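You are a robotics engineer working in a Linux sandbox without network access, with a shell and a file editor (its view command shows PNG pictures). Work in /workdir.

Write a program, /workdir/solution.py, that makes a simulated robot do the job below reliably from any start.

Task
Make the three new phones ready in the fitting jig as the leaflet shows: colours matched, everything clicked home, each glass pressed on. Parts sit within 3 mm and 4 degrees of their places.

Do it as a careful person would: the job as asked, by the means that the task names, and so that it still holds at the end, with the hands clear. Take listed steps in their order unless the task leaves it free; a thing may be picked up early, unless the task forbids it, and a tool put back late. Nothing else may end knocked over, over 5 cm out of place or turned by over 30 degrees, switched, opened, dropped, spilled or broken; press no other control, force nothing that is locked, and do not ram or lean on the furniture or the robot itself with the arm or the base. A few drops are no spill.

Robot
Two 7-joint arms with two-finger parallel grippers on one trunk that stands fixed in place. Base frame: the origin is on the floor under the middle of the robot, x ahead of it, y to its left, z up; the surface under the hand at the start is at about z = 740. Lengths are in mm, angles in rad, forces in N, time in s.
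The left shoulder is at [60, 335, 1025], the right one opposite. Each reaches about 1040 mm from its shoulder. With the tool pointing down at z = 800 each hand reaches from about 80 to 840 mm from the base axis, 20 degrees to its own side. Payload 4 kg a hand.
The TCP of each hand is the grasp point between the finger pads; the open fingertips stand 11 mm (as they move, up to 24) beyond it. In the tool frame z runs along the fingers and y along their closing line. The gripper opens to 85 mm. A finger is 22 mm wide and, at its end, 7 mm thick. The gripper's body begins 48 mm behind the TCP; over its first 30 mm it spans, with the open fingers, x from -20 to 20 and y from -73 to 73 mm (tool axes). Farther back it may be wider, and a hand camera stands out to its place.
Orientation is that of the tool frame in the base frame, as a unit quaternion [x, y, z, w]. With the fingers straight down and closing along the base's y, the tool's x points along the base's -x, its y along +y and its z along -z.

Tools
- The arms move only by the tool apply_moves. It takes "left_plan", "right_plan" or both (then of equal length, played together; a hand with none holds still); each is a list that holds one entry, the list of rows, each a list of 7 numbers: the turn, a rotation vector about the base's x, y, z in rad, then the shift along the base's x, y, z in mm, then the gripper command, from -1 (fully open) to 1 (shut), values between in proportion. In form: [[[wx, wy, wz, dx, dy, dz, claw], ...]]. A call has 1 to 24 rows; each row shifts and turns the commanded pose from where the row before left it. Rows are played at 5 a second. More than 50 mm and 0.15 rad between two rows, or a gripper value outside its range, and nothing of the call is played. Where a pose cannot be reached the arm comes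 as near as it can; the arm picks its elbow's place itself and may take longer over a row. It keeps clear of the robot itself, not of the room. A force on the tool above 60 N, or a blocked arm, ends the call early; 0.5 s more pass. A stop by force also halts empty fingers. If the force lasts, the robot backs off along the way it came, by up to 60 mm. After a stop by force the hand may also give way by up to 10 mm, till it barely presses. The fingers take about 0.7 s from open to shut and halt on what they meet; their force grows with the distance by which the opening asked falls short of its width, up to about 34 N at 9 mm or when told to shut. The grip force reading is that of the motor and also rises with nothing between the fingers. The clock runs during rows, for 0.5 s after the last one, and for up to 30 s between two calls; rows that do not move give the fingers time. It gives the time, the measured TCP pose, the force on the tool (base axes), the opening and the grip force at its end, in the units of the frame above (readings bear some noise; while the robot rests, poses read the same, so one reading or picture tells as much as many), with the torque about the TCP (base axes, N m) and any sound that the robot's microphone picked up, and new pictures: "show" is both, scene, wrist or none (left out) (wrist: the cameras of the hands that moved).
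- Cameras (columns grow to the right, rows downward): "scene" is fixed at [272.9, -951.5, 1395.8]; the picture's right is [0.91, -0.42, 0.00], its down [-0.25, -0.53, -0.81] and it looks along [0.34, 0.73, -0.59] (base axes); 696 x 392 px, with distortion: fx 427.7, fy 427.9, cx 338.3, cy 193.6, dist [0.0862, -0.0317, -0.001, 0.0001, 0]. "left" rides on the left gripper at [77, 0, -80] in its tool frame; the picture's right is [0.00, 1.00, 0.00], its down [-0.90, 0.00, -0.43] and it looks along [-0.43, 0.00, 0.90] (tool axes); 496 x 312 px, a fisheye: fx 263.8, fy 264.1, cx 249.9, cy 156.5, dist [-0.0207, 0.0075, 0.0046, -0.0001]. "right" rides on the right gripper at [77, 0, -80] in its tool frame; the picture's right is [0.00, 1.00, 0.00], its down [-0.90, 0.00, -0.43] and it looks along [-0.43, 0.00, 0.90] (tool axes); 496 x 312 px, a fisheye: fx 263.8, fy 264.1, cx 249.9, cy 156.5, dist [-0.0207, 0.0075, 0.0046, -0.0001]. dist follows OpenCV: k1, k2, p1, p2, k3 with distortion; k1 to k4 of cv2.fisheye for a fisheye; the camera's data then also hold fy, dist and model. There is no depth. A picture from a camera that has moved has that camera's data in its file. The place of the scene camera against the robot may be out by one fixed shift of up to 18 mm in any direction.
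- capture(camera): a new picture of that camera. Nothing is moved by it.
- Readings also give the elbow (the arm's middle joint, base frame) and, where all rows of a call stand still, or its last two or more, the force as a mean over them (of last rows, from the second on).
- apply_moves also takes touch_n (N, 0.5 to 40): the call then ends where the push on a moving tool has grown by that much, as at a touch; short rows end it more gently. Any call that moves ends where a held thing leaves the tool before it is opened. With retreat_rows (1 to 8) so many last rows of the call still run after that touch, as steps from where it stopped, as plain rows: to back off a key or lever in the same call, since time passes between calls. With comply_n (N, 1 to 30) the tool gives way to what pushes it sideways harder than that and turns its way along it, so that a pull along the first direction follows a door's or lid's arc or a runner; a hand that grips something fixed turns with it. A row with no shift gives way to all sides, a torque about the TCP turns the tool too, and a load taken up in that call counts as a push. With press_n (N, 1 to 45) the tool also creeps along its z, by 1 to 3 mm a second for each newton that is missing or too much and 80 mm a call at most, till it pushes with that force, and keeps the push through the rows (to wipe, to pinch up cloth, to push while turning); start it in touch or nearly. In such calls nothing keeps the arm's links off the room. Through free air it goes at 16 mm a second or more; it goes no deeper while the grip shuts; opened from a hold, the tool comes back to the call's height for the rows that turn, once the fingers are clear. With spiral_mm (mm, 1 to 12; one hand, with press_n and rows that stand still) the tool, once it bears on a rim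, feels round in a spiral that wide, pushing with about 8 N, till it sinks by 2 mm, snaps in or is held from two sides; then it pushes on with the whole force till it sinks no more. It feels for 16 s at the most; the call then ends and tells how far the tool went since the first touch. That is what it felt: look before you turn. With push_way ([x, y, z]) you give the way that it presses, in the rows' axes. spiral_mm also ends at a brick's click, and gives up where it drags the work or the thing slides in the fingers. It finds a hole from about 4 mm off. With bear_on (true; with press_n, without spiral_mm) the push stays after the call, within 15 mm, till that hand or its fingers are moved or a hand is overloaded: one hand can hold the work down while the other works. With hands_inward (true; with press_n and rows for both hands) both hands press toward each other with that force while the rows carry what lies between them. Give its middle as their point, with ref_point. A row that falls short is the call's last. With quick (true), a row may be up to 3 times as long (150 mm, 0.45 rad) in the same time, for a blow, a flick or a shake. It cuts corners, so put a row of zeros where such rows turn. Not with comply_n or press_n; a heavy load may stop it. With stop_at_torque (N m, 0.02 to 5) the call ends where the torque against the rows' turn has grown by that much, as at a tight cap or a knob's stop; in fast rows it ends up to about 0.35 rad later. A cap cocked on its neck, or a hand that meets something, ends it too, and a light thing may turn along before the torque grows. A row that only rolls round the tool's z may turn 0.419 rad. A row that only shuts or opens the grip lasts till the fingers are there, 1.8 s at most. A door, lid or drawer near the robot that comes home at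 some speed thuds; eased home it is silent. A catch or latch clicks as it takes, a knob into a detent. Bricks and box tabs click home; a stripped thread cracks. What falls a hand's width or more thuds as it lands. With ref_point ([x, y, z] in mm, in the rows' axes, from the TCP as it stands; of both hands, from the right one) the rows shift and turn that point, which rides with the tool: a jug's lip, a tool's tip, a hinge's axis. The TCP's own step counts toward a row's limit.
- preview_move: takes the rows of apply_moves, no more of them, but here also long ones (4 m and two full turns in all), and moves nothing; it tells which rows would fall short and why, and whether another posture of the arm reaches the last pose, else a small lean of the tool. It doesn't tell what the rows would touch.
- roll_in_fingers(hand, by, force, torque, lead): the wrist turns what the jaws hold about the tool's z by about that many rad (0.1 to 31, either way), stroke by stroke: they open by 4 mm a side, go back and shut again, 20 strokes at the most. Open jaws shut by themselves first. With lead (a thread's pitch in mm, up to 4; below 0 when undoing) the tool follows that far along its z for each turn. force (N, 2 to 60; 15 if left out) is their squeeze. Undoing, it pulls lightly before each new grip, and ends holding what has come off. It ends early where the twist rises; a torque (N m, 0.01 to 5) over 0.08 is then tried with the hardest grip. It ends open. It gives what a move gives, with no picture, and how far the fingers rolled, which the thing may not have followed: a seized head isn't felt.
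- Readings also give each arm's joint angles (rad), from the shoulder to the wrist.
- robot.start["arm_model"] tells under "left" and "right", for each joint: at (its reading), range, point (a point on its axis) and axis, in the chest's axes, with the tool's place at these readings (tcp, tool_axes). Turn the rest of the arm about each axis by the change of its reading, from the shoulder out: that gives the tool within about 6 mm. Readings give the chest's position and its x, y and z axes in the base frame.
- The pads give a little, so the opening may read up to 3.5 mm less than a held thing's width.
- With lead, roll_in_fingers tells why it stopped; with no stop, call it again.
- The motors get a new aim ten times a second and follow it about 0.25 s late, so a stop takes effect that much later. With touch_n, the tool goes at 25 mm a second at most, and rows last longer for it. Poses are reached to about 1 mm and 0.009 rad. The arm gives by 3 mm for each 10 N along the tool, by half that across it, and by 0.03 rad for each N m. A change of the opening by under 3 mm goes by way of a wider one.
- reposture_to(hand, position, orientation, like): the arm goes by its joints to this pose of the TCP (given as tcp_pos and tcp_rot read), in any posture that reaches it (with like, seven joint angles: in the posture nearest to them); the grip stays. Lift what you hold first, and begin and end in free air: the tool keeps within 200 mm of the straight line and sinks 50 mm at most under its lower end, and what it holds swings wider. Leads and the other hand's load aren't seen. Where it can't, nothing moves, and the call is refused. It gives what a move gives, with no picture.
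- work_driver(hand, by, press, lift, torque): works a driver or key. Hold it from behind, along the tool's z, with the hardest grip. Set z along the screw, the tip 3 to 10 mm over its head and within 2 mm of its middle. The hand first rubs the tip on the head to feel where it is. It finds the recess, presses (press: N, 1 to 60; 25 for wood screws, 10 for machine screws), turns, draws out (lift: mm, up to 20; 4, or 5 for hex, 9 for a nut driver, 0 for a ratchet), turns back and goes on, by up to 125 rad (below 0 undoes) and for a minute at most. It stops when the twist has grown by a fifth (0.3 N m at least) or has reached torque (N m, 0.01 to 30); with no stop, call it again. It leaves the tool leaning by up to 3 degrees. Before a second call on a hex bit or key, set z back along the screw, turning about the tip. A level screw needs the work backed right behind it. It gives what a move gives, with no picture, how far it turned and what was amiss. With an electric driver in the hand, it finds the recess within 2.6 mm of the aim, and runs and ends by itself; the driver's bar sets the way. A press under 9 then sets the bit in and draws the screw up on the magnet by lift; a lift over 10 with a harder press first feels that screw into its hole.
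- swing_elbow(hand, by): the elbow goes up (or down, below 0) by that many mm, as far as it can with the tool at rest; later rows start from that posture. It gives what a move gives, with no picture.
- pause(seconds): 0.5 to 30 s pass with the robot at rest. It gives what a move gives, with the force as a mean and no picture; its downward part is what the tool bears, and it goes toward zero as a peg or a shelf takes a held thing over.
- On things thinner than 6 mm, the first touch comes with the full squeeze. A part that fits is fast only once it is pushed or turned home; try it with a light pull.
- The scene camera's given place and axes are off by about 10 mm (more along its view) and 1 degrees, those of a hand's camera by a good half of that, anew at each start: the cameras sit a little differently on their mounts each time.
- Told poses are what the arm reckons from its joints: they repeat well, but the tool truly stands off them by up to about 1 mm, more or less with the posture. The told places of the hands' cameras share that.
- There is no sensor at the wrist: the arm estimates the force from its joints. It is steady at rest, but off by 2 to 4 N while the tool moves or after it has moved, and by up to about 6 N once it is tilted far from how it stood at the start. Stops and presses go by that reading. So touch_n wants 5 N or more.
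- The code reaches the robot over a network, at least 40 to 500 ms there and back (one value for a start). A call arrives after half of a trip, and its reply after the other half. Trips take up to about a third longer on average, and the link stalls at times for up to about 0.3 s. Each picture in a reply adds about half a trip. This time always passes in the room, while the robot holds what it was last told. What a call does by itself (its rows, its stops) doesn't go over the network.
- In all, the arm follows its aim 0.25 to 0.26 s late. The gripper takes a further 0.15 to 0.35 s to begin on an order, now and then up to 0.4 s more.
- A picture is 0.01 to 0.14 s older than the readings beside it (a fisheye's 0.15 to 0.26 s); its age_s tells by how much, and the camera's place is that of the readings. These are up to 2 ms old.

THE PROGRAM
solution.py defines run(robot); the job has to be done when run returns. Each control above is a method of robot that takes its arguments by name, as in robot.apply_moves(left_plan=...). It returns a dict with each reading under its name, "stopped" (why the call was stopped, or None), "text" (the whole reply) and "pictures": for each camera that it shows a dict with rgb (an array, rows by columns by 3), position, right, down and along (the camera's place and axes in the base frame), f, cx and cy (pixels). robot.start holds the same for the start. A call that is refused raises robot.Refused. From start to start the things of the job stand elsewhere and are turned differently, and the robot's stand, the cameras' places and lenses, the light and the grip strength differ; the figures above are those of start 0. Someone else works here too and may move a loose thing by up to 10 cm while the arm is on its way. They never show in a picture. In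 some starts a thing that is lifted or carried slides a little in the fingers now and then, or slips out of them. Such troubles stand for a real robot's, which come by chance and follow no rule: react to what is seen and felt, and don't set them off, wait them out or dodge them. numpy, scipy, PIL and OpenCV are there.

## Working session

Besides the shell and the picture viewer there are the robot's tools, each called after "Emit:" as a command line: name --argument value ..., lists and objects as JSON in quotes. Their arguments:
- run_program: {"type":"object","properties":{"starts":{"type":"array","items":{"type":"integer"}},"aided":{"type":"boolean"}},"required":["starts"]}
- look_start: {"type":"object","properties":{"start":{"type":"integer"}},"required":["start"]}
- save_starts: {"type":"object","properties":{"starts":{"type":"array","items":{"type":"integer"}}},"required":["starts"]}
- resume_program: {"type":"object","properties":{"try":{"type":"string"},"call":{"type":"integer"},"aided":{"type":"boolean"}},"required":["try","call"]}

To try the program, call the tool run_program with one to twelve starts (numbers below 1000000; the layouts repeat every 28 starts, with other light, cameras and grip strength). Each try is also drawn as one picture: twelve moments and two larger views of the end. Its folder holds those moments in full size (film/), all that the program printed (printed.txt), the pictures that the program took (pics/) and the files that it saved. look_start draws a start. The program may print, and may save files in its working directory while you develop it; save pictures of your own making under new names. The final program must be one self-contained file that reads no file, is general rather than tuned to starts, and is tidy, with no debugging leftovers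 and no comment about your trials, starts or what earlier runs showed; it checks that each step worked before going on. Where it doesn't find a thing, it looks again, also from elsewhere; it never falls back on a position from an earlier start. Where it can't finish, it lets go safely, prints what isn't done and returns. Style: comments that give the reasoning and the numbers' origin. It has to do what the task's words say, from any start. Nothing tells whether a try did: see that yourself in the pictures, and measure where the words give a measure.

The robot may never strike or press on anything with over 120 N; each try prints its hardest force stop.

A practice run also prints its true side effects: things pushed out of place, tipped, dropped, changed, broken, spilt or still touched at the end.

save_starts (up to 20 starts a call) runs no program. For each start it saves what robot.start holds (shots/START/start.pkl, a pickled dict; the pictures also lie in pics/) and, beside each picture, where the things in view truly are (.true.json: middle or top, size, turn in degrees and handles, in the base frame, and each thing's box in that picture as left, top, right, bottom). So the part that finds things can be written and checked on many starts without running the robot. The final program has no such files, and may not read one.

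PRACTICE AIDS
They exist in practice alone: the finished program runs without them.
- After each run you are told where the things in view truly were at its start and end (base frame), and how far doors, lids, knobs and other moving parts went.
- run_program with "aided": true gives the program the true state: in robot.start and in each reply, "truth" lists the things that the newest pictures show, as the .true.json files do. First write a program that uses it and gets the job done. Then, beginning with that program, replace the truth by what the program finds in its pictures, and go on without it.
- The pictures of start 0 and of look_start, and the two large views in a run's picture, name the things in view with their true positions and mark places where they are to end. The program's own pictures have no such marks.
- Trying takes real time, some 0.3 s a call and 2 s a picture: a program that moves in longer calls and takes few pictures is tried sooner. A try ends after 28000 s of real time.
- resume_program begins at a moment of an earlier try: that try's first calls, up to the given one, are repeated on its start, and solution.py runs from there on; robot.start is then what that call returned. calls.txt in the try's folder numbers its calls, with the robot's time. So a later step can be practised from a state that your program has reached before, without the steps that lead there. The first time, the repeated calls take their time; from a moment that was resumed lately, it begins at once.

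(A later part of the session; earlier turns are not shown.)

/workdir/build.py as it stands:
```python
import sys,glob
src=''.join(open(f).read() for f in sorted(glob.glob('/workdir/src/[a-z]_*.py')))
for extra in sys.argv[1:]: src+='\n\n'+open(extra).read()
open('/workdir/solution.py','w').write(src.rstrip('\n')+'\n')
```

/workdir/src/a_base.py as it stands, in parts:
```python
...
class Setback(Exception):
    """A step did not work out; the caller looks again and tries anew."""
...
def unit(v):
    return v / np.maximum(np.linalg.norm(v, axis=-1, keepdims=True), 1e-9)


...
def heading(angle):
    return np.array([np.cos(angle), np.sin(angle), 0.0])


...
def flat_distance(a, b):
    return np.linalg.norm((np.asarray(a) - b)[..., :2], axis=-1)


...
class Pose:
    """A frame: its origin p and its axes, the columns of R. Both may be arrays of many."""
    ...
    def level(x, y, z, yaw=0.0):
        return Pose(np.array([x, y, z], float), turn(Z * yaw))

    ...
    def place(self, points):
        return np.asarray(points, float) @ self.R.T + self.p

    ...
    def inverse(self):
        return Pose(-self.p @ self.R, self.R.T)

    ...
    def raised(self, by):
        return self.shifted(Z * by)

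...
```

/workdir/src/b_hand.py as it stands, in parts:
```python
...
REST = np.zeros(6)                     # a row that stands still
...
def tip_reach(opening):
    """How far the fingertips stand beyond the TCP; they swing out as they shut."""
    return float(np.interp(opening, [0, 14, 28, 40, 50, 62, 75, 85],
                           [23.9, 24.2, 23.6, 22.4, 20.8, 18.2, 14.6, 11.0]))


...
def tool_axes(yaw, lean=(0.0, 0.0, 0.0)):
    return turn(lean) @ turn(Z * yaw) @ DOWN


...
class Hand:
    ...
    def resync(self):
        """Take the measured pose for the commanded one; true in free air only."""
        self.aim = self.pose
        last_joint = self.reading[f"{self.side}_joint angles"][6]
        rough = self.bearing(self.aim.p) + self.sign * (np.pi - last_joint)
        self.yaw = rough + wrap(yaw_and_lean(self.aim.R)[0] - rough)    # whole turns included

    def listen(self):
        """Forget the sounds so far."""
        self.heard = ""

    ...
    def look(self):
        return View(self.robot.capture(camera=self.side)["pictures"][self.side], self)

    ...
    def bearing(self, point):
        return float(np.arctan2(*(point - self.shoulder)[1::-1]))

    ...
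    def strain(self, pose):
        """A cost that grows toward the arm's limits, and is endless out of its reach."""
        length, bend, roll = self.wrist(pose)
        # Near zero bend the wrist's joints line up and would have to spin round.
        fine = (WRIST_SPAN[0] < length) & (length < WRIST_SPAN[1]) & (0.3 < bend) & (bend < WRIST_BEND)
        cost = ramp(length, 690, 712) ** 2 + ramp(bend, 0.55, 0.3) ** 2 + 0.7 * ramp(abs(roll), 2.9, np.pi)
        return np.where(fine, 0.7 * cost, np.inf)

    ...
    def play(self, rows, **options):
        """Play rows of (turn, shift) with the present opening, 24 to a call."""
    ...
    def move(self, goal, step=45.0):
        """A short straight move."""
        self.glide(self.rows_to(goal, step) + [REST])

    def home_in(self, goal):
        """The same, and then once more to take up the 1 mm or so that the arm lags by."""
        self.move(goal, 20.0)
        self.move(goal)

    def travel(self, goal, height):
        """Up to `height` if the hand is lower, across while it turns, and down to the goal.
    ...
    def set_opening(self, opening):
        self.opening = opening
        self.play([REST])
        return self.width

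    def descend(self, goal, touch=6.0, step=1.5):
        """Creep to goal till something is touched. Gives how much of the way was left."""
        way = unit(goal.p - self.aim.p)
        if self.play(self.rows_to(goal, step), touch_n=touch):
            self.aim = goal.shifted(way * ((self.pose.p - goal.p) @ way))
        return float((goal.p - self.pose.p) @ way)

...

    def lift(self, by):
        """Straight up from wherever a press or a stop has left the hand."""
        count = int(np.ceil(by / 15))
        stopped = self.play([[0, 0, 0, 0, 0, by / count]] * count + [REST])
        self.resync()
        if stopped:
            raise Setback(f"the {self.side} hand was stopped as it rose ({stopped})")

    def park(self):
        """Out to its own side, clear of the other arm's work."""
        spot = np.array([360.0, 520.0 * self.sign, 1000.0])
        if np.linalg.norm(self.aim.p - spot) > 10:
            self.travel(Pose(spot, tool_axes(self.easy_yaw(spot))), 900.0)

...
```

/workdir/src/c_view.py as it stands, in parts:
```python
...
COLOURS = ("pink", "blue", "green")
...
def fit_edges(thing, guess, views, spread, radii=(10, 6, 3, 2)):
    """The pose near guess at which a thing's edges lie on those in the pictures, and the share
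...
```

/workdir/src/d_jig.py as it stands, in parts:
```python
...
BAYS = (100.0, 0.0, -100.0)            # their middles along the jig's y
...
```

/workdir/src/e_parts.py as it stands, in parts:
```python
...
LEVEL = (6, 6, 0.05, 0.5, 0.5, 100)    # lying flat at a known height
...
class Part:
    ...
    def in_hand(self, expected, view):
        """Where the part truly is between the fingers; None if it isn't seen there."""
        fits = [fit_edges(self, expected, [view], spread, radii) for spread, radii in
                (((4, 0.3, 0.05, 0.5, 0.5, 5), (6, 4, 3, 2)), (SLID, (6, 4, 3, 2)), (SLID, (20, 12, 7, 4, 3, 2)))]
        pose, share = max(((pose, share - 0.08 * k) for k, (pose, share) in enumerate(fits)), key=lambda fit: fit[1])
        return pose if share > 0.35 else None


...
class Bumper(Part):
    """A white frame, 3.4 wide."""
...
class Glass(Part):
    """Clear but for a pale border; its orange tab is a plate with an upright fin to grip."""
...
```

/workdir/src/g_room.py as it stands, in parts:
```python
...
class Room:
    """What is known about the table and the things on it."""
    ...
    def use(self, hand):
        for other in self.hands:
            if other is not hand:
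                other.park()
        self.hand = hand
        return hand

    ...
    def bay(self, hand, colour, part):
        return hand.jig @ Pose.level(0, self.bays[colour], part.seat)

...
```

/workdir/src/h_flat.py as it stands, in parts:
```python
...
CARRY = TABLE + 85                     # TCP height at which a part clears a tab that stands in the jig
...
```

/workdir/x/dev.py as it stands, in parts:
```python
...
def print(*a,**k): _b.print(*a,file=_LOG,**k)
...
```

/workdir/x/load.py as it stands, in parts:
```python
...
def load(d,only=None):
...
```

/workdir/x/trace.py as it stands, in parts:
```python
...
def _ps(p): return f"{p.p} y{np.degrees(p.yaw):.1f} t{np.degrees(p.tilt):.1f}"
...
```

```bash
cd /workdir; grep -n "capture" runs/017_start35/calls.txt | sed -n 44,52p; sed -n 1,3p runs/017_start35/calls.txt | cut -c1-200; grep -A40 "find True glass" runs/017_start34/log.txt | cut -c1-260 | head -24; grep -h "in hand" runs/016_*/log.txt | awk '{print}' | cut -c1-130 | head -90
```

```text
183:183 277.3 s capture
191:191 287.7 s capture
195:195 298.6 s capture
198:198 302.5 s capture
205:205 316.1 s capture
223:223 338.2 s capture
253:253 372.2 s capture
300:300 424.3 s capture
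308:308 434.7 s capture
1 5.4 s apply_moves
2 10.5 s apply_moves
3 12.3 s apply_moves
   p45 find True glass [ 711.2 -233.9  749.3] y0.4 t0.0 | true-est [ 0.8 -1.1 -1.8] yaw 0 tilt 0
   opening 0.0 -> 1.9 g 21.4 F [-1.2  0.8 -0.6] T [-0.21, -0.12, 0.08] pose [ 710.6 -233.3  776.6] aim [ 710.9 -234.2  776.5] [  0.3  -0.5 -57. ]
   took right w1.9 pitch 0 tool yaw -180 glass [ 710.9 -234.2  748.5] y0.1 t0.0 | true-est [ 1.1 -0.8 -1. ] yaw 0 tilt 0
      truth p47 glass [570, -13, 840] y90 t1 z[830.0, 850.0] | case [579, -14, 755] y-90 t0 z[752.0, 759.0] | bumper [571, -14, 762] y90 t0 z[759.0, 764.0] | phone [571, -14, 758] y-90 t0 z[754.0, 762.0]
      >> r t 313.3 [571.4 -14.3 790.7] ['TOUCH']
   touch [ 0.1 -0.1  1. ]
   pressed 10 [ 0.5 -0.   0.8] [-4.4 -3.5 10. ] 1.9
   tug glass 10 0.1:8.8 0.1:8.7 0.1:7.0 0.1:5.0 0.1:3.9 0.1:4.2 0.1:2.9 0.2:1.0 1.2:0.3 2.4:0.3 2.2:-0.1 3.5:0.0 4.6:-0.2 5.5:-0.3
      truth p48 glass [570, -15, 777] y90 t0 z[767.0, 786.0] | case [578, -14, 755] y-90 t0 z[752.0, 759.0] | bumper [571, -14, 762] y90 t0 z[759.0, 764.0] | phone [571, -14, 758] y-90 t0 z[754.0, 762.0]
      >> r t 334.1 [571.5 -14.  790.7] ['TOUCH']
   pressed 25 [ 1.5  0.3 -1.5] [-6.8 -5.6 23.4] 1.9
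   tug glass 25 -0.2:21.8 -0.2:21.9 -0.2:20.3 -0.2:18.8 -0.2:17.1 -0.2:15.5 -0.2:15.4 -0.2:13.7 0.0:12.1 0.0:10.3 0.0:10.4 0.0:8.8 0.0:7.2 0.0:5.6 0.0:4.0 0.0:4.0 0.1:2.8 0.0:2.8 0.0:0.7 1.2:-0.1 0.9:0.0 2.2:-0.2 3.4:-0.7 4.6:-0.6 4.5:-0.7 5.6:0.0
      truth p49 glass [570, -14, 777] y90 t0 z[767.0, 786.0] | case [579, -15, 755] y-90 t0 z[752.0, 759.0] | bumper [571, -15, 762] y90 t0 z[759.0, 764.0] | phone [571, -15, 758] y-90 t0 z[754.0, 762.0]
      >> r t 369.2 [573.5 -12.8 785.8] ['heard: pop']
   pressed 45 [ 2.2  1.4 -3.9] [-10.7  -8.7  46.3] 1.9
   tug glass 45 -0.1:44.9 0.0:44.8 0.0:43.0 0.1:41.6 0.1:40.1 0.1:38.5 0.0:38.5 0.1:37.0 0.1:35.7 0.1:34.3 0.1:32.7 0.1:32.8 0.1:31.1 0.1:29.4 0.1:27.9 0.1:26.4 0.1:26.2 0.1:24.6 0.1:23.1 0.1:21.4 0.1:21.4 0.1:19.8 0.1:18.3 0.1:16.6 0.1:15.2 0.1:15.1 0.1:13.5 
      truth p50 glass [570, -15, 777] y91 t0 z[767.0, 786.0] | case [578, -15, 755] y-90 t0 z[752.0, 759.0] | bumper [570, -15, 764] y90 t3 z[759.0, 770.0] | phone [571, -15, 758] y-89 t0 z[754.0, 762.0]
   release [572.7 -13.  758.2] y0.2 t0.3 F [-3.0, -1.7, 16.8] w1.9 heard 'heard: snapheard: pop'
   opening 16.0 -> 16.0 g 0.0 F [-0.6  0.8  2.1] T [-0.17, 0.0, 0.02] pose [572.5 -12.9 786.7] aim [571.3 -14.2 787.7] [  0.2   0.2 -57. ]
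      truth p51 glass [571, -13, 771] y90 t0 z[762.0, 781.0] | case [579, -15, 755] y-90 t0 z[752.0, 759.0] | bumper [571, -15, 763] y90 t0 z[760.0, 765.0] | phone [571, -15, 758] y-90 t0 z[754.0, 762.0]
   on rim [0, 29.3, 2.2] 8
   pushed [571.1  15.1 764. ] heard 'heard: snapheard: pop'
      truth p52 glass [571, -13, 771] y90 t0 z[762.0, 781.0] | case [579, -14, 755] y-90 t0 z[752.0, 759.0] | bumper [572, -14, 763] y90 t0 z[760.0, 765.0] | phone [572, -14, 758] y-90 t0 z[754.0, 762.0]
   on rim [0, 29.3, 2.2] 20
   p47 in hand [-0.8  0.1 -0. ] [ 0.  -0.   5.7] | true-est [1.2 0.4 0.5] yaw 0 tilt 2
   p51 in hand [ 0.1 -0.3  1.1] [ 0.   4.  10.3] | true-est [-0.3  0.6 -3. ] yaw 0 tilt 2
   p55 in hand [ 1.4  0.2 -1.7] [0.2 3.8 3.2] | true-est [-0.8  0.4  1.4] yaw 0 tilt 0
   p59 in hand [-1.  -0.6 -0. ] [ 0.   0.1 -1.6] | true-est [ 0.6  1.2 -0.6] yaw 0 tilt 0
   p63 in hand [-0.4 -0.8  0. ] [-0.  -0.1 -2.1] | true-est [ 0.3  1.4 -0.1] yaw -1 tilt 0
   p67 in hand [-0.1 -0.4  0. ] [-0.  -0.  -0.9] | true-est [ 0.9  0.3 -0.2] yaw 0 tilt 0
   p71 in hand [-1.1 -0.2  0.9] [-0.3 -3.3 -3.7] | true-est [ 0.1  0.9 -0.2] yaw 0 tilt 1
   p75 in hand [-1.  -0.1  1.2] [ 0.   7.3 -0.8] | true-est [ 0.3  0.7 -0.1] yaw 180 tilt 1
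   p79 in hand [-1.2 -0.5  0.7] [-0.2 -4.5  5.3] | true-est [ 0.8  1.3 -1.1] yaw 180 tilt 0
   p83 in hand [-2.3  0.3 -0.2] [ 0.1 91.8 -5.1] | true-est [ 0.5  0.3 -0.3] yaw 180 tilt 0
   p87 in hand [-0.3 -0.4  0. ] [-0.   0.   1.6] | true-est [-0.1  1.1  1.1] yaw 0 tilt 1
   p94 in hand [-0.8 -0.5  0. ] [-0.   0.   3.1] | true-est [-0.2  1.2  0.5] yaw 0 tilt 0
   p101 in hand [-0.7 -0.5  2.3] [-0.2 70.9  1.3] | true-est [ 1.   1.  -1.5] yaw 0 tilt 0
   p107 in hand [-1.2 -0.5 -5.8] [-0.2 18.5  4.5] | true-est [ 0.3  1.4 -0.6] yaw 180 tilt 1
   p111 in hand [-1.3 -0.4 -0. ] [ 0.  -0.   1.5] | true-est [-0.5  0.5  0.3] yaw 0 tilt 1
   p121 in hand [-1.3 -0.2  2.3] [0.  6.6 2.1] | true-est [-0.7  0.8  0.8] yaw 0 tilt 0
   p125 in hand [-0.1 -0.7  0. ] [-0.   0.   1.8] | true-est [-0.2  0.9  0.8] yaw 180 tilt 0
   p130 in hand [-0.5  0.   0. ] [ 0.  -0.  -0.4] | true-est [0.2 0.7 0.8] yaw 180 tilt 0
   p137 in hand [-1.7 -0.3 -0. ] [-0.  -0.   1.2] | true-est [ 0.7  1.4 -0.6] yaw 0 tilt 0
   p144 in hand [ 0.1 -0.2  0. ] [ 0.  -0.   0.8] | true-est [ 0.2  0.5 -0.2] yaw 180 tilt 0
   p151 in hand [-3.3 -0.4  0.6] [-0.2 80.9  3. ] | true-est [ 1.1  1.2 -0.7] yaw 0 tilt 0
   p158 in hand [-1.1 -0.5 -0.2] [ -0.  107.9  12.6] | true-est [ 1.3  1.4 -2.2] yaw 180 tilt 0
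   p51 in hand [ 0.2 -0.1  0. ] [-0.   0.  -2.5] | true-est [-1.3  0.1 -0.2] yaw 0 tilt 1
   p55 in hand [-0.6  0.2  1.6] [  0.1 -14.4  -3.9] | true-est [-0.6  0.4 -1. ] yaw 0 tilt 1
   p59 in hand [-0.2  0.7 -0. ] [0.  0.  1.7] | true-est [-1.5  0.3  0.3] yaw 0 tilt 0
   p63 in hand [-0.4  0.4 -0. ] [-0.   0.2  5. ] | true-est [-1.   0.6 -1.2] yaw 1 tilt 0
   p67 in hand [0.3 0.3 0. ] [-0.   0.  -6.3] | true-est [-1.3 -0.4 -0.1] yaw -1 tilt 0
   p78 in hand [-0.4 -0.1  0. ] [-0.  -0.1 -0.6] | true-est [-1.2  0.2  0.3] yaw 0 tilt 0
   p82 in hand [ 0.  -0.2  0.8] [-0.1 -3.7 -2.9] | true-est [-0.7  0.5  0. ] yaw 0 tilt 1
   p86 in hand [-0.8 -0.3  1.1] [-0.2 68.3  0.6] | true-est [-1.2  0.9 -0.7] yaw 180 tilt 0
   p99 in hand [-0.3 -0.3 -4.7] [-0.1 23.9  2.2] | true-est [-0.3  0.  -0.8] yaw 0 tilt 1
   p106 in hand [-1.9 -0.3  0.1] [ -0.1 104.7  -1.6] | true-est [-0.1  0.  -1.2] yaw -1 tilt 1
   p113 in hand [ 1.8 -0.2  0. ] [-0.  -0.  -0.9] | true-est [-1.4  0.7  1.1] yaw 0 tilt 0
   p120 in hand [ 0.1 -0.8  0. ] [-0.   0.   4.5] | true-est [-1.   1.6  1.1] yaw 0 tilt 0
   p127 in hand [-0.8  0.3  2.3] [ 0.2 26.6 -8.9] | true-est [-1.  -0.6  0.4] yaw -1 tilt 0
   p134 in hand [-0.5 -0.4  1.7] [-0.1 60.4  1. ] | true-est [-0.8 -0.1  0. ] yaw 0 tilt 0
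   p141 in hand [ 0.9 -0.2  0. ] [-0.   0.   0.3] | true-est [-1.5  0.2  0.8] yaw 180 tilt 0
   p148 in hand [-0.4 -0.3  0.6] [-0.1 82.8  1.4] | true-est [-0.6  0.2 -0.2] yaw 180 tilt 0
   p47 in hand [-0.9 -0.6 -0. ] [-0.  -0.   1.2] | true-est [ 1.3  0.7 -1.5] yaw 0 tilt 0
   p51 in hand [-0.2 -0.5  0. ] [-0.  -0.   4.4] | true-est [-0.2  0.1  0.1] yaw 0 tilt 0
   p55 in hand [-0.6 -0.2 -0.6] [ 0.  25.1  8.1] | true-est [-0.3 -0.   1. ] yaw 0 tilt 0
   p59 in hand [-0.4 -0.4  0. ] [ 0.  -0.   0.2] | true-est [-0.3  0.1 -0.5] yaw 0 tilt 0
   p63 in hand [-0.3 -0.6 -0. ] [-0.  -0.1 -1.1] | true-est [-0.1  0.5 -0.1] yaw 0 tilt 0
   p67 in hand [ 1.1 -0.5  0.9] [ 0.4 -7.6 -1.5] | true-est [-0.7  0.2 -0.8] yaw 0 tilt 1
   p71 in hand [-0.5 -0.5  0. ] [ 0.  -0.1 -2.4] | true-est [ 0.4  0.9 -0.2] yaw 180 tilt 1
   p81 in hand [ 0.  -0.6 -0. ] [-0.   0.1  1.7] | true-est [ 0.6  0.3 -0.6] yaw 180 tilt 1
   p85 in hand [-0.9 -0.1  0. ] [ 0.  -0.  -3.7] | true-est [ 1.1  0.3 -0.4] yaw 179 tilt 0
   p89 in hand [-0.5  0.  -0. ] [ 0.  -0.  -1.3] | true-est [ 0.9  0.6 -1.8] yaw 179 tilt 0
   p96 in hand [-1.3 -0.3  0.6] [ -0.1 107.5   1.6] | true-est [ 0.9  0.6 -1. ] yaw 180 tilt 0
   p100 in hand [-0.7  0.4  2.3] [  0.1  72.5 -10.8] | true-est [ 0.7 -0.3 -0.6] yaw 0 tilt 5
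   p107 in hand None
   p114 in hand [ 0.3 -0.5  0. ] [-0.   0.   2.6] | true-est [1.  0.7 0.2] yaw 0 tilt 0
   p121 in hand [ 0.1  0.2 -0. ] [ 0.  -0.  -3.3] | true-est [ 0.9 -0.4  1.2] yaw 0 tilt 0
   p128 in hand [-1.5  0.1  0.8] [ -0.  117.4  -6.8] | true-est [ 1.3  0.5 -0.2] yaw 0 tilt 1
   p135 in hand [-0.2 -1.   0. ] [-0.  -0.   4.6] | true-est [ 1.8  0.6 -4.6] yaw 179 tilt 0
   p139 in hand [ 0.2 -0.5 -0. ] [-0.  -0.   3.2] | true-est [ 0.8  0.9 -0.6] yaw 0 tilt 0
   p146 in hand [-0.4 -0.1 -0. ] [ 0.  -0.  -0.8] | true-est [0.4 0.2 0.5] yaw 180 tilt 0
   p153 in hand [ 0.6  0.  -0. ] [ 0.  -0.  -1.7] | true-est [0.9 0.  0.2] yaw 180 tilt 0
   p160 in hand None
   p167 in hand [-0.9  0.3 -0. ] [ 0. -0. -3.] | true-est [ 0.7 -0.2  0.9] yaw 0 tilt 1
   p174 in hand [-0.3 -0.4  0. ] [0.  0.  0.4] | true-est [1.2 0.6 1.1] yaw 180 tilt 0
   p181 in hand [-1.1 -0.4 -0. ] [ 0.  -0.   0.7] | true-est [ 1.   0.4 -0.1] yaw 0 tilt 0
   p188 in hand [-1.8 -0.2  0.5] [ -0.  126.1  -4.7] | true-est [ 0.8  0.5 -0.2] yaw 179 tilt 0
   p63 in hand [-0.2 -0.3  1.4] [-0.1 -9.2  0.2] | true-est [-0.4  0.1 -1.2] yaw 0 tilt 0
   p67 in hand [-0.8  0.3 -2.6] [0.2 9.8 3.6] | true-est [-1.  -1.   1.8] yaw 0 tilt 1
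   p71 in hand [ 0.3 -0.1 -0. ] [ 0.  -0.  -0.4] | true-est [-0.1 -0.6 -0.8] yaw 0 tilt 0
   p75 in hand [ 0.4 -0.4  0. ] [ 0.   0.1 -2.7] | true-est [-0.5 -0.2 -0.7] yaw 0 tilt 0
   p79 in hand [ 0.5 -0.1  0.9] [ 0.1 -0.1 -1.8] | true-est [-0.1 -0.2  0. ] yaw 0 tilt 0
   p83 in hand [-1.2 -0.7  0. ] [-0.  -0.1  2.8] | true-est [-0.6  0.9 -0.2] yaw 180 tilt 0
   p87 in hand [-2.5 -0.4  0.4] [ 0.1 99.5  7.9] | true-est [ 0.9  1.  -1.1] yaw 180 tilt 0
   p94 in hand [-1.9 -0.4  2. ] [-0.  65.2  3.8] | true-est [ 0.5  1.3 -1.5] yaw 180 tilt 0
   p98 in hand [-1.6 -0.6 -7.7] [-0.2 48.  11.6] | true-est [ 0.8  1.1 -0.7] yaw 0 tilt 0
   p81 in hand [-1.2 -0.4 -0. ] [0.  0.1 0.3] | true-est [ 1.   0.3 -0.8] yaw 0 tilt 1
   p85 in hand [ 0.4 -0.   0. ] [ 0.  -0.  -2.2] | true-est [-0.7 -0.6  0.1] yaw 0 tilt 1
   p91 in hand [-0.1 -0.1 -1.3] [ 0.   2.7 -6.5] | true-est [-0.8 -0.5  2.3] yaw -1 tilt 1
   p95 in hand [ 0.2 -0.4  0. ] [-0.  -0.1 -1.5] | true-est [-0.8  0.7 -0.2] yaw 0 tilt 0
   p99 in hand [ 0.3 -0.1  0. ] [ 0. -0. -5.] | true-est [-0.7 -0.   0.2] yaw -1 tilt 1
   p103 in hand [ 0.2 -0.5  1.2] [ 0.1  3.2 -0.4] | true-est [-0.1  0.2 -0.2] yaw 0 tilt 0
   p107 in hand [ 0.3 -0.6  1.1] [-0.4 -2.  -1.4] | true-est [ 0.5 -0.1 -1.1] yaw 180 tilt 1
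   p111 in hand [-0.2 -0.4  0. ] [ 0.  -0.   1.5] | true-est [-0.1  0.6  0.1] yaw 180 tilt 0
   p115 in hand [ 0.6 -0.2  0. ] [ 0.  -0.1  1.9] | true-est [ 0.2  0.1 -0.3] yaw 180 tilt 1
   p119 in hand [0.1 0.2 3.2] [-0.1 26.6 -5.7] | true-est [ 0.2 -0.5 -0.9] yaw 180 tilt 0
   p126 in hand [-0.2 -0.1  2.5] [-0.  64.7 -0.5] | true-est [ 0.5 -0.3 -1.2] yaw 180 tilt 0
   p130 in hand [ 0.9 -0.5  0. ] [-0.   0.   3.5] | true-est [-0.2  0.9  1. ] yaw 0 tilt 0
   p137 in hand [ 3.4 -0.2 -1.8] [-0.1  8.1 -1.5] | true-est [ 0.3  0.4 -0.2] yaw 0 tilt 0
   p144 in hand [0.6 0.1 0. ] [ 0.  -0.  -2.9] | true-est [-0.2 -0.4  0.5] yaw 0 tilt 0
   p151 in hand [ 0.3 -0.2  0. ] [-0.  -0.   0.5] | true-est [-0.  -0.2  0.9] yaw 0 tilt 0
   p160 in hand [ 0.5 -0.4  0. ] [-0.  0.  2.] | true-est [-0.1  0.1  1. ] yaw 0 tilt 0
   p167 in hand [ 0. -0.  0.] [ 0.  -0.  -1.4] | true-est [ 0.1 -0.5  1.1] yaw 0 tilt 0
   p174 in hand [ 0.8 -0.1  0. ] [0.  0.  1.4] | true-est [-0.2  0.3  0.2] yaw 0 tilt 0
```

```bash
cd /workdir; cat > x/state.py <<'EOF'
# usage: python3 x/state.py RUNDIR N  -> prints a literal with the hands' calibration as of picture N
import sys,pickle,glob,numpy as np
d,n=sys.argv[1],int(sys.argv[2]); S={}
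for k in range(n+1):
    x=pickle.load(open(f'{d}/p{k:03d}.pkl','rb'))
    if x['jig'] is not None: S[x['side']]=dict(mount=x['mount'].tolist(),white=x['white'].tolist(),jig=(x['jig'][0].tolist(),x['jig'][1].tolist()))
print('STATE=',S)
EOF
cat > x/exp_glass.py <<'EOF'
def _F(h): return np.array(h.reading[h.side+'_wrist_force'])
def _truth(h,c):
    v=h.look()
    print('      truth p%d'%v.n,' | '.join(f"{t['name'].split()[-1]} {[int(x) for x in t['centre']]} y{t['yaw']:.0f} t{t['tilt']} z{t.get('foot_top_z')}" for t in v.truth or [] if flat_distance(t['centre'],c)<45))
    return v
def tug(h,tag):
    z0=h.pose.p[2]; out=[]
    for k in range(12):
        h.play([[0,0,0,0,0,0.8],REST])
        out.append(f"{h.pose.p[2]-z0:.1f}:{_F(h)[2]:.1f}")
        if h.pose.p[2]>z0+4: break
    print('   tug',tag,' '.join(out)); h.resync()
def kpress(h,force,k,rows=8,**o):
    way=unit(-Z-k*heading(h.bearing(h.pose.p))); p0=h.pose.p; f0=_F(h)
    h.play([REST]*rows,press_n=force,push_way=[float(x) for x in way],**o)
    out=heading(h.bearing(h.pose.p)); side=np.cross(Z,out); F=_F(h)-0*f0; d=h.pose.p-p0
    print(f'   press {h.side} {force} k{k} {o} dist {flat_distance(h.pose.p,h.shoulder):.0f} F out {F@out:.1f} side {F@side:.1f} z {F[2]:.1f} (before {f0}) moved out {d@out:.1f} side {d@side:.1f} z {d[2]:.1f}',h.heard)
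    return way
def unpress(h,way,force):
    h.play([[0,0,0,*(-way*0.6*force/3)]]*3+[REST]); print('      after unload',_F(h)); h.lift(10)
def run(robot):
    room=Room(robot)
    for h in room.hands:
        s=STATE[h.side]; h.mount=np.array(s['mount']); h.white=np.array(s['white']); h.jig=Pose(*map(np.array,s['jig']))
    room.bays=dict(zip(COLOURS,BAYS))
    hand=room.hands[1]; hand.opening=0.0; part=Glass(); goal=room.bay(hand,'blue',part)
    grip=part.grip(0,np.pi,0)
    v=_truth(hand,goal.p)
    pose=part.in_hand(hand.pose@grip.inverse(),v); grip2=pose.inverse()@hand.pose
    b,share=fit_edges(Bumper(),room.bay(hand,'blue',Bumper()),[v],LEVEL); print('bumper',_ps(b),share,'nominal',_ps(goal))
    goal=Pose.level(*b.p[:2],goal.p[2],b.yaw); tool=goal@grip2
    hand.home_in(tool.raised(8)); hand.descend(tool.raised(-2),touch=5,step=1.2); print('touch',hand.pose.p-tool.p)
    hand.set_opening(24); hand.lift(45); _truth(hand,goal.p)
    def at(p,o): return Pose(p+tip_reach(o)*Z,tool_axes(-np.pi))
    for f,k,xs in ((12,0.16,(0,)),(25,0.16,(0,)),(40,0.16,(0,)),(25,0.16,(-38,38))):
        for x in xs:
            t=at(goal.place([x,0,0.7]),24); hand.set_opening(24); hand.move(t.raised(25)); hand.move(t.raised(6)); hand.descend(t.raised(-2)); hand.listen()
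            way=kpress(hand,f,k,rows=15); unpress(hand,way,f); hand.lift(35); _truth(hand,goal.p)
        t=goal@grip; hand.move(t.raised(25)); hand.home_in(t); hand.set_opening(0); tug(hand,f); _truth(hand,goal.p)
        hand.descend(t.raised(-2),touch=5,step=1.2); hand.set_opening(24); hand.lift(45)
    # drift calibration on the jig's bare plate
    for hand in room.hands[::-1]:
        room.use(hand); hand.set_opening(0)
        for x,y in ((-77,0),(77,-50*hand.sign),(77,145*hand.sign)):
            t=Pose(hand.jig.place([x,y,0])+tip_reach(0)*Z,tool_axes(hand.sign*np.pi)); 
            if hand.strain(t)==np.inf: print('skip'); continue
            hand.travel(t.raised(6),CARRY)
            for k,o in ((0,{}),(0.15,{}),(0.3,{}),(0,{'comply_n':2})):
                hand.move(t.raised(4)); hand.descend(t.raised(-3))
                try: way=kpress(hand,20,k,**o)
                except robot.Refused as e: print('refused',e); way=-Z
                unpress(hand,way,20)
            hand.lift(40)
    print('END')
EOF
python3 x/state.py runs/017_start35 47 > x/st.py; python3 build.py x/dev.py x/trace.py x/st.py x/exp_glass.py; python3 -c "import solution"; rm -f log.txt; sed -n 200,206p runs/017_start35/calls.txt
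```

```text
200 306.2 s apply_moves
201 307.5 s apply_moves
202 308.5 s apply_moves
203 314.0 s apply_moves
204 315.9 s apply_moves
205 316.1 s capture
206 317.9 s apply_moves
```

Emit:
resume_program --try "017_start35" --call 204 --aided true

```text
start 35: the program crashed; ended at 321 s after 3 calls; force stops 0; side effects: fit glass is still touched; picture: runs/018_start35/film.png
truly, at the start (base frame, mm): compact case middle [554.0, 143.0, 743.0], turned -88.0 degrees; screen glass middle [720.0, -280.0, 757.0], turned -91.0 degrees; compact case middle [534.0, 357.0, 743.0], turned -80.0 degrees; screen glass middle [728.0, -391.0, 757.0], turned 7.0 degrees; compact case middle [494.0, 247.0, 743.0], turned -80.0 degrees; screen glass middle [714.0, -507.0, 754.0], turned -106.0 degrees; compact phone middle [714.0, 357.0, 755.0], turned -92.0 degrees; front bumper middle [395.0, -215.0, 754.0], turned -70.0 degrees; strap button middle [431.0, -12.0, 750.0], turned -107.0 degrees; compact phone middle [711.0, 269.0, 755.0], turned -92.0 degrees; front bumper middle [427.0, -300.0, 754.0], turned -70.0 degrees; strap button middle [663.0, -183.0, 754.0], turned -35.0 degrees; compact phone middle [709.0, 181.0, 755.0], turned -92.0 degrees; front bumper middle [458.0, -384.0, 754.0], turned -70.0 degrees; strap button middle [380.0, 60.0, 750.0], turned -5.0 degrees; hand strap middle [481.0, -22.0, 752.0]
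truly, at the end (base frame, mm): compact case middle [579.0, 35.0, 755.0], turned -90.0 degrees; screen glass middle [573.0, -66.0, 816.0], turned 157.0 degrees; compact case middle [580.0, -65.0, 755.0], turned -90.0 degrees; screen glass middle [728.0, -391.0, 757.0], turned 8.0 degrees; compact case middle [494.0, 247.0, 743.0], turned -80.0 degrees; screen glass middle [714.0, -507.0, 754.0], turned -106.0 degrees; compact phone middle [714.0, 357.0, 755.0], turned -92.0 degrees; front bumper middle [573.0, -65.0, 762.0], turned -90.0 degrees; strap button middle [431.0, -12.0, 750.0], turned -107.0 degrees; compact phone middle [711.0, 269.0, 755.0], turned -92.0 degrees; front bumper middle [427.0, -300.0, 754.0], turned -70.0 degrees; strap button middle [663.0, -183.0, 754.0], turned -35.0 degrees; compact phone middle [573.0, -65.0, 758.0], turned -90.0 degrees; front bumper middle [458.0, -384.0, 754.0], turned -70.0 degrees; strap button middle [380.0, 60.0, 750.0], turned -5.0 degrees; hand strap middle [481.0, -21.0, 752.0]
Traceback (most recent call last):
  File "solution.py", line 2082, in run
    hand.home_in(tool.raised(8)); hand.descend(tool.raised(-2),touch=5,step=1.2); print('touch',hand.pose.p-tool.p)
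    ~~~~~~~~~~~~^^^^^^^^^^^^^^^^
  File "solution.py", line 331, in home_in
    self.move(goal, 20.0)
    ~~~~~~~~~^^^^^^^^^^^^
  File "solution.py", line 327, in move
    self.glide(self.rows_to(goal, step) + [REST])
    ~~~~~~~~~~^^^^^^^^^^^^^^^^^^^^^^^^^^^^^^^^^^^
  File "solution.py", line 323, in glide
    raise Setback(f"the {self.side} hand fell short of its goal ({stopped})")
<run_path>.Setback: the right hand fell short of its goal (None)
```

```bash
cd /workdir; sed -i 's/grip=part.grip(0,np.pi,0)/grip=part.grip(0,0,0)/; s/tool_axes(-np.pi))$/tool_axes(0.0))/' x/exp_glass.py; sed -i 's/tool_axes(hand.sign\*np.pi))/tool_axes(hand.easy_yaw(hand.jig.place([x,y,0]))))/' x/exp_glass.py; python3 build.py x/dev.py x/trace.py x/st.py x/exp_glass.py; cat runs/018_start35/log.txt
```

```text
      truth p0 glass [573, -65, 839] y90 t0 z[830.0, 849.0] | case [580, -65, 755] y-90 t0 z[752.0, 759.0] | bumper [573, -65, 762] y-90 t0 z[759.0, 764.0] | phone [573, -65, 758] y-90 t0 z[754.0, 762.0]
   p0 in hand [-0.3  0.5 -1.6] [ 0.2 -6.   5.7] | true-est [ 0.2  0.5 -0.3] yaw 180 tilt 0
bumper [573.5 -66.6 759. ] y-0.0 t0.0 0.8369565217391305 nominal [572.2 -65.7 761.8] y0.0 t0.0
      >> r t 320.6 [573.3 -66.6 836.6] ['right hand out of reach, approached as far as the arm can: row 1 (row 1: joint 7 at its end (1 is at the shoulder); short by 2.0 mm and 0.122 rad)']
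```

Emit:
resume_program --try "017_start35" --call 204 --aided true

```text
start 35: the program crashed; ended at 366 s after 36 calls; force stops 0; side effects: none; picture: runs/019_start35/film.png
truly, at the start (base frame, mm): compact case middle [554.0, 143.0, 743.0], turned -88.0 degrees; screen glass middle [720.0, -280.0, 757.0], turned -91.0 degrees; compact case middle [534.0, 357.0, 743.0], turned -80.0 degrees; screen glass middle [728.0, -391.0, 757.0], turned 7.0 degrees; compact case middle [494.0, 247.0, 743.0], turned -80.0 degrees; screen glass middle [714.0, -507.0, 754.0], turned -106.0 degrees; compact phone middle [714.0, 357.0, 755.0], turned -92.0 degrees; front bumper middle [395.0, -215.0, 754.0], turned -70.0 degrees; strap button middle [431.0, -12.0, 750.0], turned -107.0 degrees; compact phone middle [711.0, 269.0, 755.0], turned -92.0 degrees; front bumper middle [427.0, -300.0, 754.0], turned -70.0 degrees; strap button middle [663.0, -183.0, 754.0], turned -35.0 degrees; compact phone middle [709.0, 181.0, 755.0], turned -92.0 degrees; front bumper middle [458.0, -384.0, 754.0], turned -70.0 degrees; strap button middle [380.0, 60.0, 750.0], turned -5.0 degrees; hand strap middle [481.0, -22.0, 752.0]
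truly, at the end (base frame, mm): compact case middle [579.0, 35.0, 755.0], turned -90.0 degrees; screen glass middle [573.0, -66.0, 771.0], turned 90.0 degrees; compact case middle [579.0, -65.0, 755.0], turned -90.0 degrees; screen glass middle [728.0, -391.0, 757.0], turned 8.0 degrees; compact case middle [494.0, 247.0, 743.0], turned -80.0 degrees; screen glass middle [714.0, -507.0, 754.0], turned -106.0 degrees; compact phone middle [714.0, 357.0, 755.0], turned -92.0 degrees; front bumper middle [572.0, -65.0, 762.0], turned -90.0 degrees; strap button middle [431.0, -12.0, 750.0], turned -107.0 degrees; compact phone middle [711.0, 269.0, 755.0], turned -92.0 degrees; front bumper middle [427.0, -300.0, 754.0], turned -70.0 degrees; strap button middle [663.0, -183.0, 754.0], turned -35.0 degrees; compact phone middle [572.0, -65.0, 758.0], turned -90.0 degrees; front bumper middle [458.0, -384.0, 754.0], turned -70.0 degrees; strap button middle [380.0, 60.0, 750.0], turned -5.0 degrees; hand strap middle [481.0, -21.0, 752.0]
Traceback (most recent call last):
  File "solution.py", line 2088, in run
    way=kpress(hand,f,k,rows=15); unpress(hand,way,f); hand.lift(35); _truth(hand,goal.p)
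                                  ~~~~~~~^^^^^^^^^^^^
  File "solution.py", line 2070, in unpress
    h.play([[0,0,0,*(-way*0.6*force/3)]]*3+[REST]); print('      after unload',_F(h)); h.lift(10)
                                                                                       ~~~~~~^^^^
  File "solution.py", line 380, in lift
    raise Setback(f"the {self.side} hand was stopped as it rose ({stopped})")
<run_path>.Setback: the right hand was stopped as it rose (stopped in row 2 (right hand): the held thing left the tool; the commanded pose is now the measured one)
```

```bash
cd /workdir; cat runs/019_start35/log.txt | cut -c1-260
```

```text
      truth p0 glass [573, -65, 839] y90 t0 z[830.0, 849.0] | case [580, -65, 755] y-90 t0 z[752.0, 759.0] | bumper [573, -65, 762] y-90 t0 z[759.0, 764.0] | phone [573, -65, 758] y-90 t0 z[754.0, 762.0]
   p0 in hand [ 0.3 -0.5 -1.7] [-0.2  7.7  5.4] | true-est [ 0.1  0.5 -0.2] yaw 180 tilt 0
bumper [573.5 -66.6 759. ] y-0.0 t0.0 0.842391304347826 nominal [572.2 -65.7 761.8] y0.0 t0.0
      >> r t 321.9 [572.7 -66.1 791.4] ['TOUCH']
touch [-0.3 -0.   0. ]
      truth p1 glass [573, -65, 771] y90 t0 z[762.0, 781.0] | case [580, -65, 755] y-90 t0 z[752.0, 759.0] | bumper [573, -65, 762] y-90 t0 z[759.0, 764.0] | phone [573, -65, 758] y-90 t0 z[754.0, 762.0]
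      >> r t 330.5 [573.9 -66.9 787.2] ['TOUCH']
   press right 12 k0.16 {} dist 580 F out -2.8 side -0.4 z 12.2 (before [-0.9 -0.6  2.5]) moved out 0.1 side 0.3 z -0.4 
      after unload [ 0.9 -1.   3.4]
      truth p2 glass [572, -65, 771] y90 t0 z[762.0, 781.0] | case [580, -65, 755] y-90 t0 z[752.0, 759.0] | bumper [572, -65, 762] y-90 t0 z[759.0, 764.0] | phone [572, -65, 758] y-90 t0 z[754.0, 762.0]
   tug 12 0.0:0.3 1.1:0.0 2.1:-0.3 3.2:-0.7 4.2:-0.8
      truth p3 glass [572, -66, 776] y90 t0 z[766.0, 785.0] | case [579, -65, 755] y-90 t0 z[752.0, 759.0] | bumper [572, -65, 762] y-89 t0 z[759.0, 764.0] | phone [572, -65, 758] y-90 t0 z[754.0, 762.0]
      >> r t 351.1 [574.2 -66.3 790.1] ['TOUCH']
      >> r t 359.2 [573.8 -65.8 787.3] ['TOUCH']
   press right 25 k0.16 {} dist 581 F out -2.7 side 1.8 z 26.2 (before [-0.2  0.3  2.8]) moved out 1.3 side 1.0 z -1.1 
      after unload [0.4 1.8 4.3]
      >> r t 365.5 [572.9 -67.  791.7] ['stopped in row 2 (right hand): the held thing left the tool; the commanded pose is now the measured one']
```

```bash
cd /workdir; python3 - <<'EOF'
s=open('src/b_hand.py').read()
old=s[s.index('    def lift(self, by):'):s.index('    def park(self):')]
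new='''    def lift(self, by):
        """Straight up from wherever a press or a stop has left the hand."""
        count = int(np.ceil(by / 15))
        rows = [[0, 0, 0, 0, 0, by / count]] * count + [REST]
        stopped = self.play(rows)
        if stopped and self.load is None:      # what both fingertips have pushed on counts as held
            stopped = self.play(rows)
        self.resync()
        if stopped:
            raise Setback(f"the {self.side} hand was stopped as it rose ({stopped})")

'''
open('src/b_hand.py','w').write(s.replace(old,new))
EOF
python3 build.py x/dev.py x/trace.py x/st.py x/exp_glass.py
```

```text
(no output)
```

Emit:
resume_program --try "017_start35" --call 204 --aided true

```text
start 35: the program ran to its end; ended at 646 s after 224 calls; force stops 0; side effects: none; picture: runs/020_start35/film.png
truly, at the start (base frame, mm): compact case middle [554.0, 143.0, 743.0], turned -88.0 degrees; screen glass middle [720.0, -280.0, 757.0], turned -91.0 degrees; compact case middle [534.0, 357.0, 743.0], turned -80.0 degrees; screen glass middle [728.0, -391.0, 757.0], turned 7.0 degrees; compact case middle [494.0, 247.0, 743.0], turned -80.0 degrees; screen glass middle [714.0, -507.0, 754.0], turned -106.0 degrees; compact phone middle [714.0, 357.0, 755.0], turned -92.0 degrees; front bumper middle [395.0, -215.0, 754.0], turned -70.0 degrees; strap button middle [431.0, -12.0, 750.0], turned -107.0 degrees; compact phone middle [711.0, 269.0, 755.0], turned -92.0 degrees; front bumper middle [427.0, -300.0, 754.0], turned -70.0 degrees; strap button middle [663.0, -183.0, 754.0], turned -35.0 degrees; compact phone middle [709.0, 181.0, 755.0], turned -92.0 degrees; front bumper middle [458.0, -384.0,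 754.0], turned -70.0 degrees; strap button middle [380.0, 60.0, 750.0], turned -5.0 degrees; hand strap middle [481.0, -22.0, 752.0]
truly, at the end (base frame, mm): compact case middle [579.0, 35.0, 755.0], turned -90.0 degrees; screen glass middle [572.0, -66.0, 771.0], turned 90.0 degrees; compact case middle [579.0, -65.0, 755.0], turned -90.0 degrees; screen glass middle [728.0, -391.0, 757.0], turned 8.0 degrees; compact case middle [494.0, 247.0, 743.0], turned -80.0 degrees; screen glass middle [714.0, -507.0, 754.0], turned -106.0 degrees; compact phone middle [714.0, 357.0, 755.0], turned -92.0 degrees; front bumper middle [572.0, -65.0, 762.0], turned -90.0 degrees; strap button middle [431.0, -12.0, 750.0], turned -107.0 degrees; compact phone middle [711.0, 269.0, 755.0], turned -92.0 degrees; front bumper middle [427.0, -300.0, 754.0], turned -70.0 degrees; strap button middle [663.0, -183.0, 754.0], turned -35.0 degrees; compact phone middle [572.0, -65.0, 758.0], turned -90.0 degrees; front bumper middle [458.0, -384.0, 754.0], turned -70.0 degrees; strap button middle [380.0, 60.0, 750.0], turned -5.0 degrees; strap holder middle [694.0, -65.0, 745.0], turned -90.0 degrees
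```

```bash
cd /workdir; cat runs/020_start35/log.txt | grep -v TOUCH | cut -c1-230
```

```text
      truth p0 glass [573, -65, 839] y90 t0 z[830.0, 849.0] | case [580, -65, 755] y-90 t0 z[752.0, 759.0] | bumper [573, -65, 762] y-90 t0 z[759.0, 764.0] | phone [573, -65, 758] y-90 t0 z[754.0, 762.0]
   p0 in hand [ 0.3 -0.5 -1.7] [-0.2  7.7  5.4] | true-est [ 0.1  0.5 -0.2] yaw 180 tilt 0
bumper [573.5 -66.6 759. ] y-0.0 t0.0 0.842391304347826 nominal [572.2 -65.7 761.8] y0.0 t0.0
touch [-0.3 -0.   0. ]
      truth p1 glass [573, -65, 771] y90 t0 z[762.0, 781.0] | case [580, -65, 755] y-90 t0 z[752.0, 759.0] | bumper [573, -65, 762] y-90 t0 z[759.0, 764.0] | phone [573, -65, 758] y-90 t0 z[754.0, 762.0]
   press right 12 k0.16 {} dist 580 F out -3.3 side -0.4 z 13.1 (before [-1.1 -0.5  1.8]) moved out 0.1 side 0.2 z -0.5 
      after unload [-1.  -0.8  3. ]
      truth p2 glass [573, -65, 771] y90 t0 z[762.0, 781.0] | case [580, -65, 755] y-90 t0 z[752.0, 759.0] | bumper [573, -65, 762] y-90 t0 z[759.0, 764.0] | phone [573, -65, 758] y-90 t0 z[754.0, 762.0]
   tug 12 0.0:0.6 1.2:0.3 2.2:-0.4 3.5:-0.9 4.2:-0.8
      truth p3 glass [573, -67, 776] y90 t0 z[766.0, 785.0] | case [580, -65, 755] y-90 t0 z[752.0, 759.0] | bumper [573, -65, 762] y-90 t0 z[759.0, 764.0] | phone [573, -65, 758] y-90 t0 z[754.0, 762.0]
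   press right 25 k0.16 {} dist 580 F out -2.5 side 1.2 z 22.1 (before [-0.8  0.9  2.7]) moved out 0.9 side 0.3 z -3.5 
      after unload [-1.   0.7  4.5]
      >> r t 365.9 [571.9 -66.4 792.9] ['stopped in row 2 (right hand): the held thing left the tool; the commanded pose is now the measured one']
      truth p4 glass [572, -66, 771] y90 t0 z[762.0, 781.0] | case [579, -65, 755] y-90 t0 z[752.0, 759.0] | bumper [572, -65, 762] y-90 t0 z[759.0, 764.0] | phone [572, -65, 758] y-90 t0 z[754.0, 762.0]
   tug 25 0.9:-0.9 0.9:-1.0 1.9:-1.2 2.9:-1.6 3.8:-1.6 4.8:-1.8
      truth p5 glass [573, -66, 777] y90 t0 z[767.0, 786.0] | case [579, -65, 755] y-90 t0 z[752.0, 759.0] | bumper [572, -65, 762] y-90 t0 z[759.0, 764.0] | phone [572, -65, 758] y-90 t0 z[754.0, 762.0]
   press right 40 k0.16 {} dist 581 F out -8.7 side 0.7 z 43.8 (before [-1.  -0.1  2.5]) moved out 0.3 side 0.1 z -0.4 
      >> r t 396.0 [573.9 -65.1 787.2] ['stopped in row 3 (right hand): the held thing left the tool; the commanded pose is now the measured one']
      after unload [-1.7  0.7  2.4]
      truth p6 glass [573, -66, 771] y90 t0 z[762.0, 781.0] | case [580, -65, 755] y-90 t0 z[752.0, 759.0] | bumper [573, -65, 762] y-90 t0 z[759.0, 764.0] | phone [573, -65, 758] y-91 t0 z[754.0, 762.0]
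   tug 40 0.0:0.6 0.8:-0.7 2.1:-1.2 2.9:-1.5 4.0:-1.6 3.9:-1.6 5.1:-1.2
      truth p7 glass [572, -66, 777] y90 t0 z[767.0, 786.0] | case [580, -65, 755] y-90 t0 z[752.0, 759.0] | bumper [572, -65, 762] y-90 t0 z[759.0, 764.0] | phone [572, -65, 758] y-90 t0 z[754.0, 762.0]
   press right 25 k0.16 {} dist 547 F out -3.4 side -1.3 z 26.2 (before [-1.6 -0.1  2.8]) moved out 0.2 side -0.3 z -1.4 
      after unload [-1.3  0.2  5. ]
      >> r t 427.6 [536.  -66.4 794.7] ['stopped in row 2 (right hand): the held thing left the tool; the commanded pose is now the measured one']
      truth p8 glass [572, -64, 771] y90 t0 z[762.0, 781.0] | case [580, -65, 755] y-90 t0 z[752.0, 759.0] | bumper [573, -65, 762] y-90 t0 z[759.0, 764.0] | phone [573, -65, 758] y-90 t0 z[754.0, 762.0]
   press right 25 k0.16 {} dist 614 F out -7.1 side 0.0 z 27.1 (before [-1.   0.8  2.5]) moved out 0.2 side 0.4 z -0.6 
      after unload [-0.7  0.2  5.6]
      >> r t 443.0 [611.5 -66.7 794.1] ['stopped in row 2 (right hand): the held thing left the tool; the commanded pose is now the measured one']
      truth p9 glass [571, -64, 771] y90 t0 z[762.0, 781.0] | case [580, -65, 755] y-90 t0 z[752.0, 759.0] | bumper [572, -65, 762] y-90 t0 z[759.0, 764.0] | phone [572, -65, 758] y-90 t0 z[754.0, 762.0]
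   tug 25 1.2:-0.6 1.0:-0.6 2.0:-1.3 3.0:-1.5 4.0:-1.5 5.1:-1.7
      truth p10 glass [572, -66, 777] y90 t0 z[767.0, 786.0] | case [579, -65, 755] y-90 t0 z[752.0, 759.0] | bumper [572, -65, 762] y-90 t0 z[759.0, 764.0] | phone [572, -65, 758] y-90 t0 z[754.0, 762.0]
   press right 20 k0 {} dist 512 F out -6.7 side 0.4 z 21.0 (before [-1.1  0.3  2.2]) moved out 0.1 side 0.0 z -0.1 
      after unload [-1.1  0.4  0. ]
   press right 20 k0.15 {} dist 512 F out -4.3 side 0.3 z 20.2 (before [-0.8  0.4  2.6]) moved out 0.1 side 0.0 z -0.1 
      after unload [0.  0.3 0. ]
   press right 20 k0.3 {} dist 511 F out -1.6 side -0.7 z 21.9 (before [-1.6 -0.3  2.3]) moved out -0.1 side -0.0 z 0.0 
      after unload [-1.2  0.   1.5]
   press right 20 k0 {'comply_n': 2} dist 512 F out -1.6 side 0.3 z 20.2 (before [-0.1  0.3  2. ]) moved out -0.3 side 0.2 z 0.0 
      after unload [-0.8  0.2 -0.4]
   press right 20 k0 {} dist 670 F out -7.4 side 0.7 z 19.4 (before [-1.8  0.2  6.5]) moved out 0.0 side 0.0 z 0.0 
      after unload [-1.4  0.8  4.4]
   press right 20 k0.15 {} dist 671 F out -5.0 side 0.3 z 21.0 (before [-0.8 -0.2  6.5]) moved out -0.1 side 0.0 z -0.1 
      after unload [-0.2  0.2  4.8]
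   press right 20 k0.3 {} dist 670 F out -2.5 side 1.2 z 22.1 (before [-1.4  0.1  3.1]) moved out -0.1 side 0.0 z -0.1 
      after unload [-1.1  0.   7.6]
   press right 20 k0 {'comply_n': 2} dist 670 F out -0.8 side 0.7 z 19.0 (before [-1.3 -0.1  3.2]) moved out -0.1 side 0.3 z 0.0 
      after unload [0.8 1.2 3.9]
   press right 20 k0 {} dist 603 F out -7.7 side -0.4 z 20.0 (before [-1.1  0.   3.4]) moved out 0.2 side 0.2 z -0.1 
      after unload [-0.6 -0.2  2.5]
   press right 20 k0.15 {} dist 602 F out -5.4 side -1.3 z 21.2 (before [-1.5 -1.   2.6]) moved out 0.1 side 0.3 z -0.1 
      after unload [-2.2 -0.8  5.4]
   press right 20 k0.3 {} dist 602 F out -2.3 side -0.4 z 21.2 (before [-2.4 -0.6  3.3]) moved out -0.0 side 0.3 z 0.0 
      after unload [-1.4  0.1  5.9]
   press right 20 k0 {'comply_n': 2} dist 603 F out -1.5 side 0.5 z 20.2 (before [-0.9  0.7  2. ]) moved out -0.0 side 0.9 z -0.1 
      after unload [1.  1.7 2.8]
   press left 20 k0 {} dist 592 F out -7.1 side 1.7 z 20.8 (before [0.6 1.4 4.6]) moved out 0.0 side 0.0 z 0.0 
      after unload [ 0.9 -0.3  2.8]
   press left 20 k0.15 {} dist 591 F out -5.1 side 0.4 z 21.0 (before [0.1 0.2 1.1]) moved out 0.0 side 0.0 z -0.1 
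      after unload [-0.5  0.1  3.7]
   press left 20 k0.3 {} dist 591 F out -2.0 side -0.3 z 22.6 (before [-1.1 -0.7  0.1]) moved out -0.3 side -0.1 z -0.1 
      after unload [ 2.3 -0.9  6. ]
   press left 20 k0 {'comply_n': 2} dist 592 F out -2.0 side 0.2 z 18.9 (before [0.9 0.4 0.6]) moved out 0.5 side -0.1 z -0.1 
      after unload [ 2.4 -1.7  2.7]
skip
   press left 20 k0 {} dist 642 F out -6.2 side -0.6 z 20.1 (before [ 0.9 -1.5  2.5]) moved out 0.0 side -0.1 z 0.0 
      after unload [0.1 0.4 3.9]
   press left 20 k0.15 {} dist 642 F out -4.2 side 1.4 z 21.1 (before [-0.1  1.3  4.7]) moved out -0.0 side 0.1 z 0.0 
      after unload [0.1 2.6 5.1]
   press left 20 k0.3 {} dist 642 F out -1.1 side 1.3 z 21.5 (before [0.1 0.4 3.6]) moved out -0.1 side 0.1 z 0.0 
      after unload [-1.5  0.9  7.5]
   press left 20 k0 {'comply_n': 2} dist 642 F out -3.1 side -1.0 z 20.0 (before [-1.2 -0.3  1.2]) moved out 0.2 side -0.2 z -0.1 
      after unload [ 2.4 -2.9  2.9]
END
```

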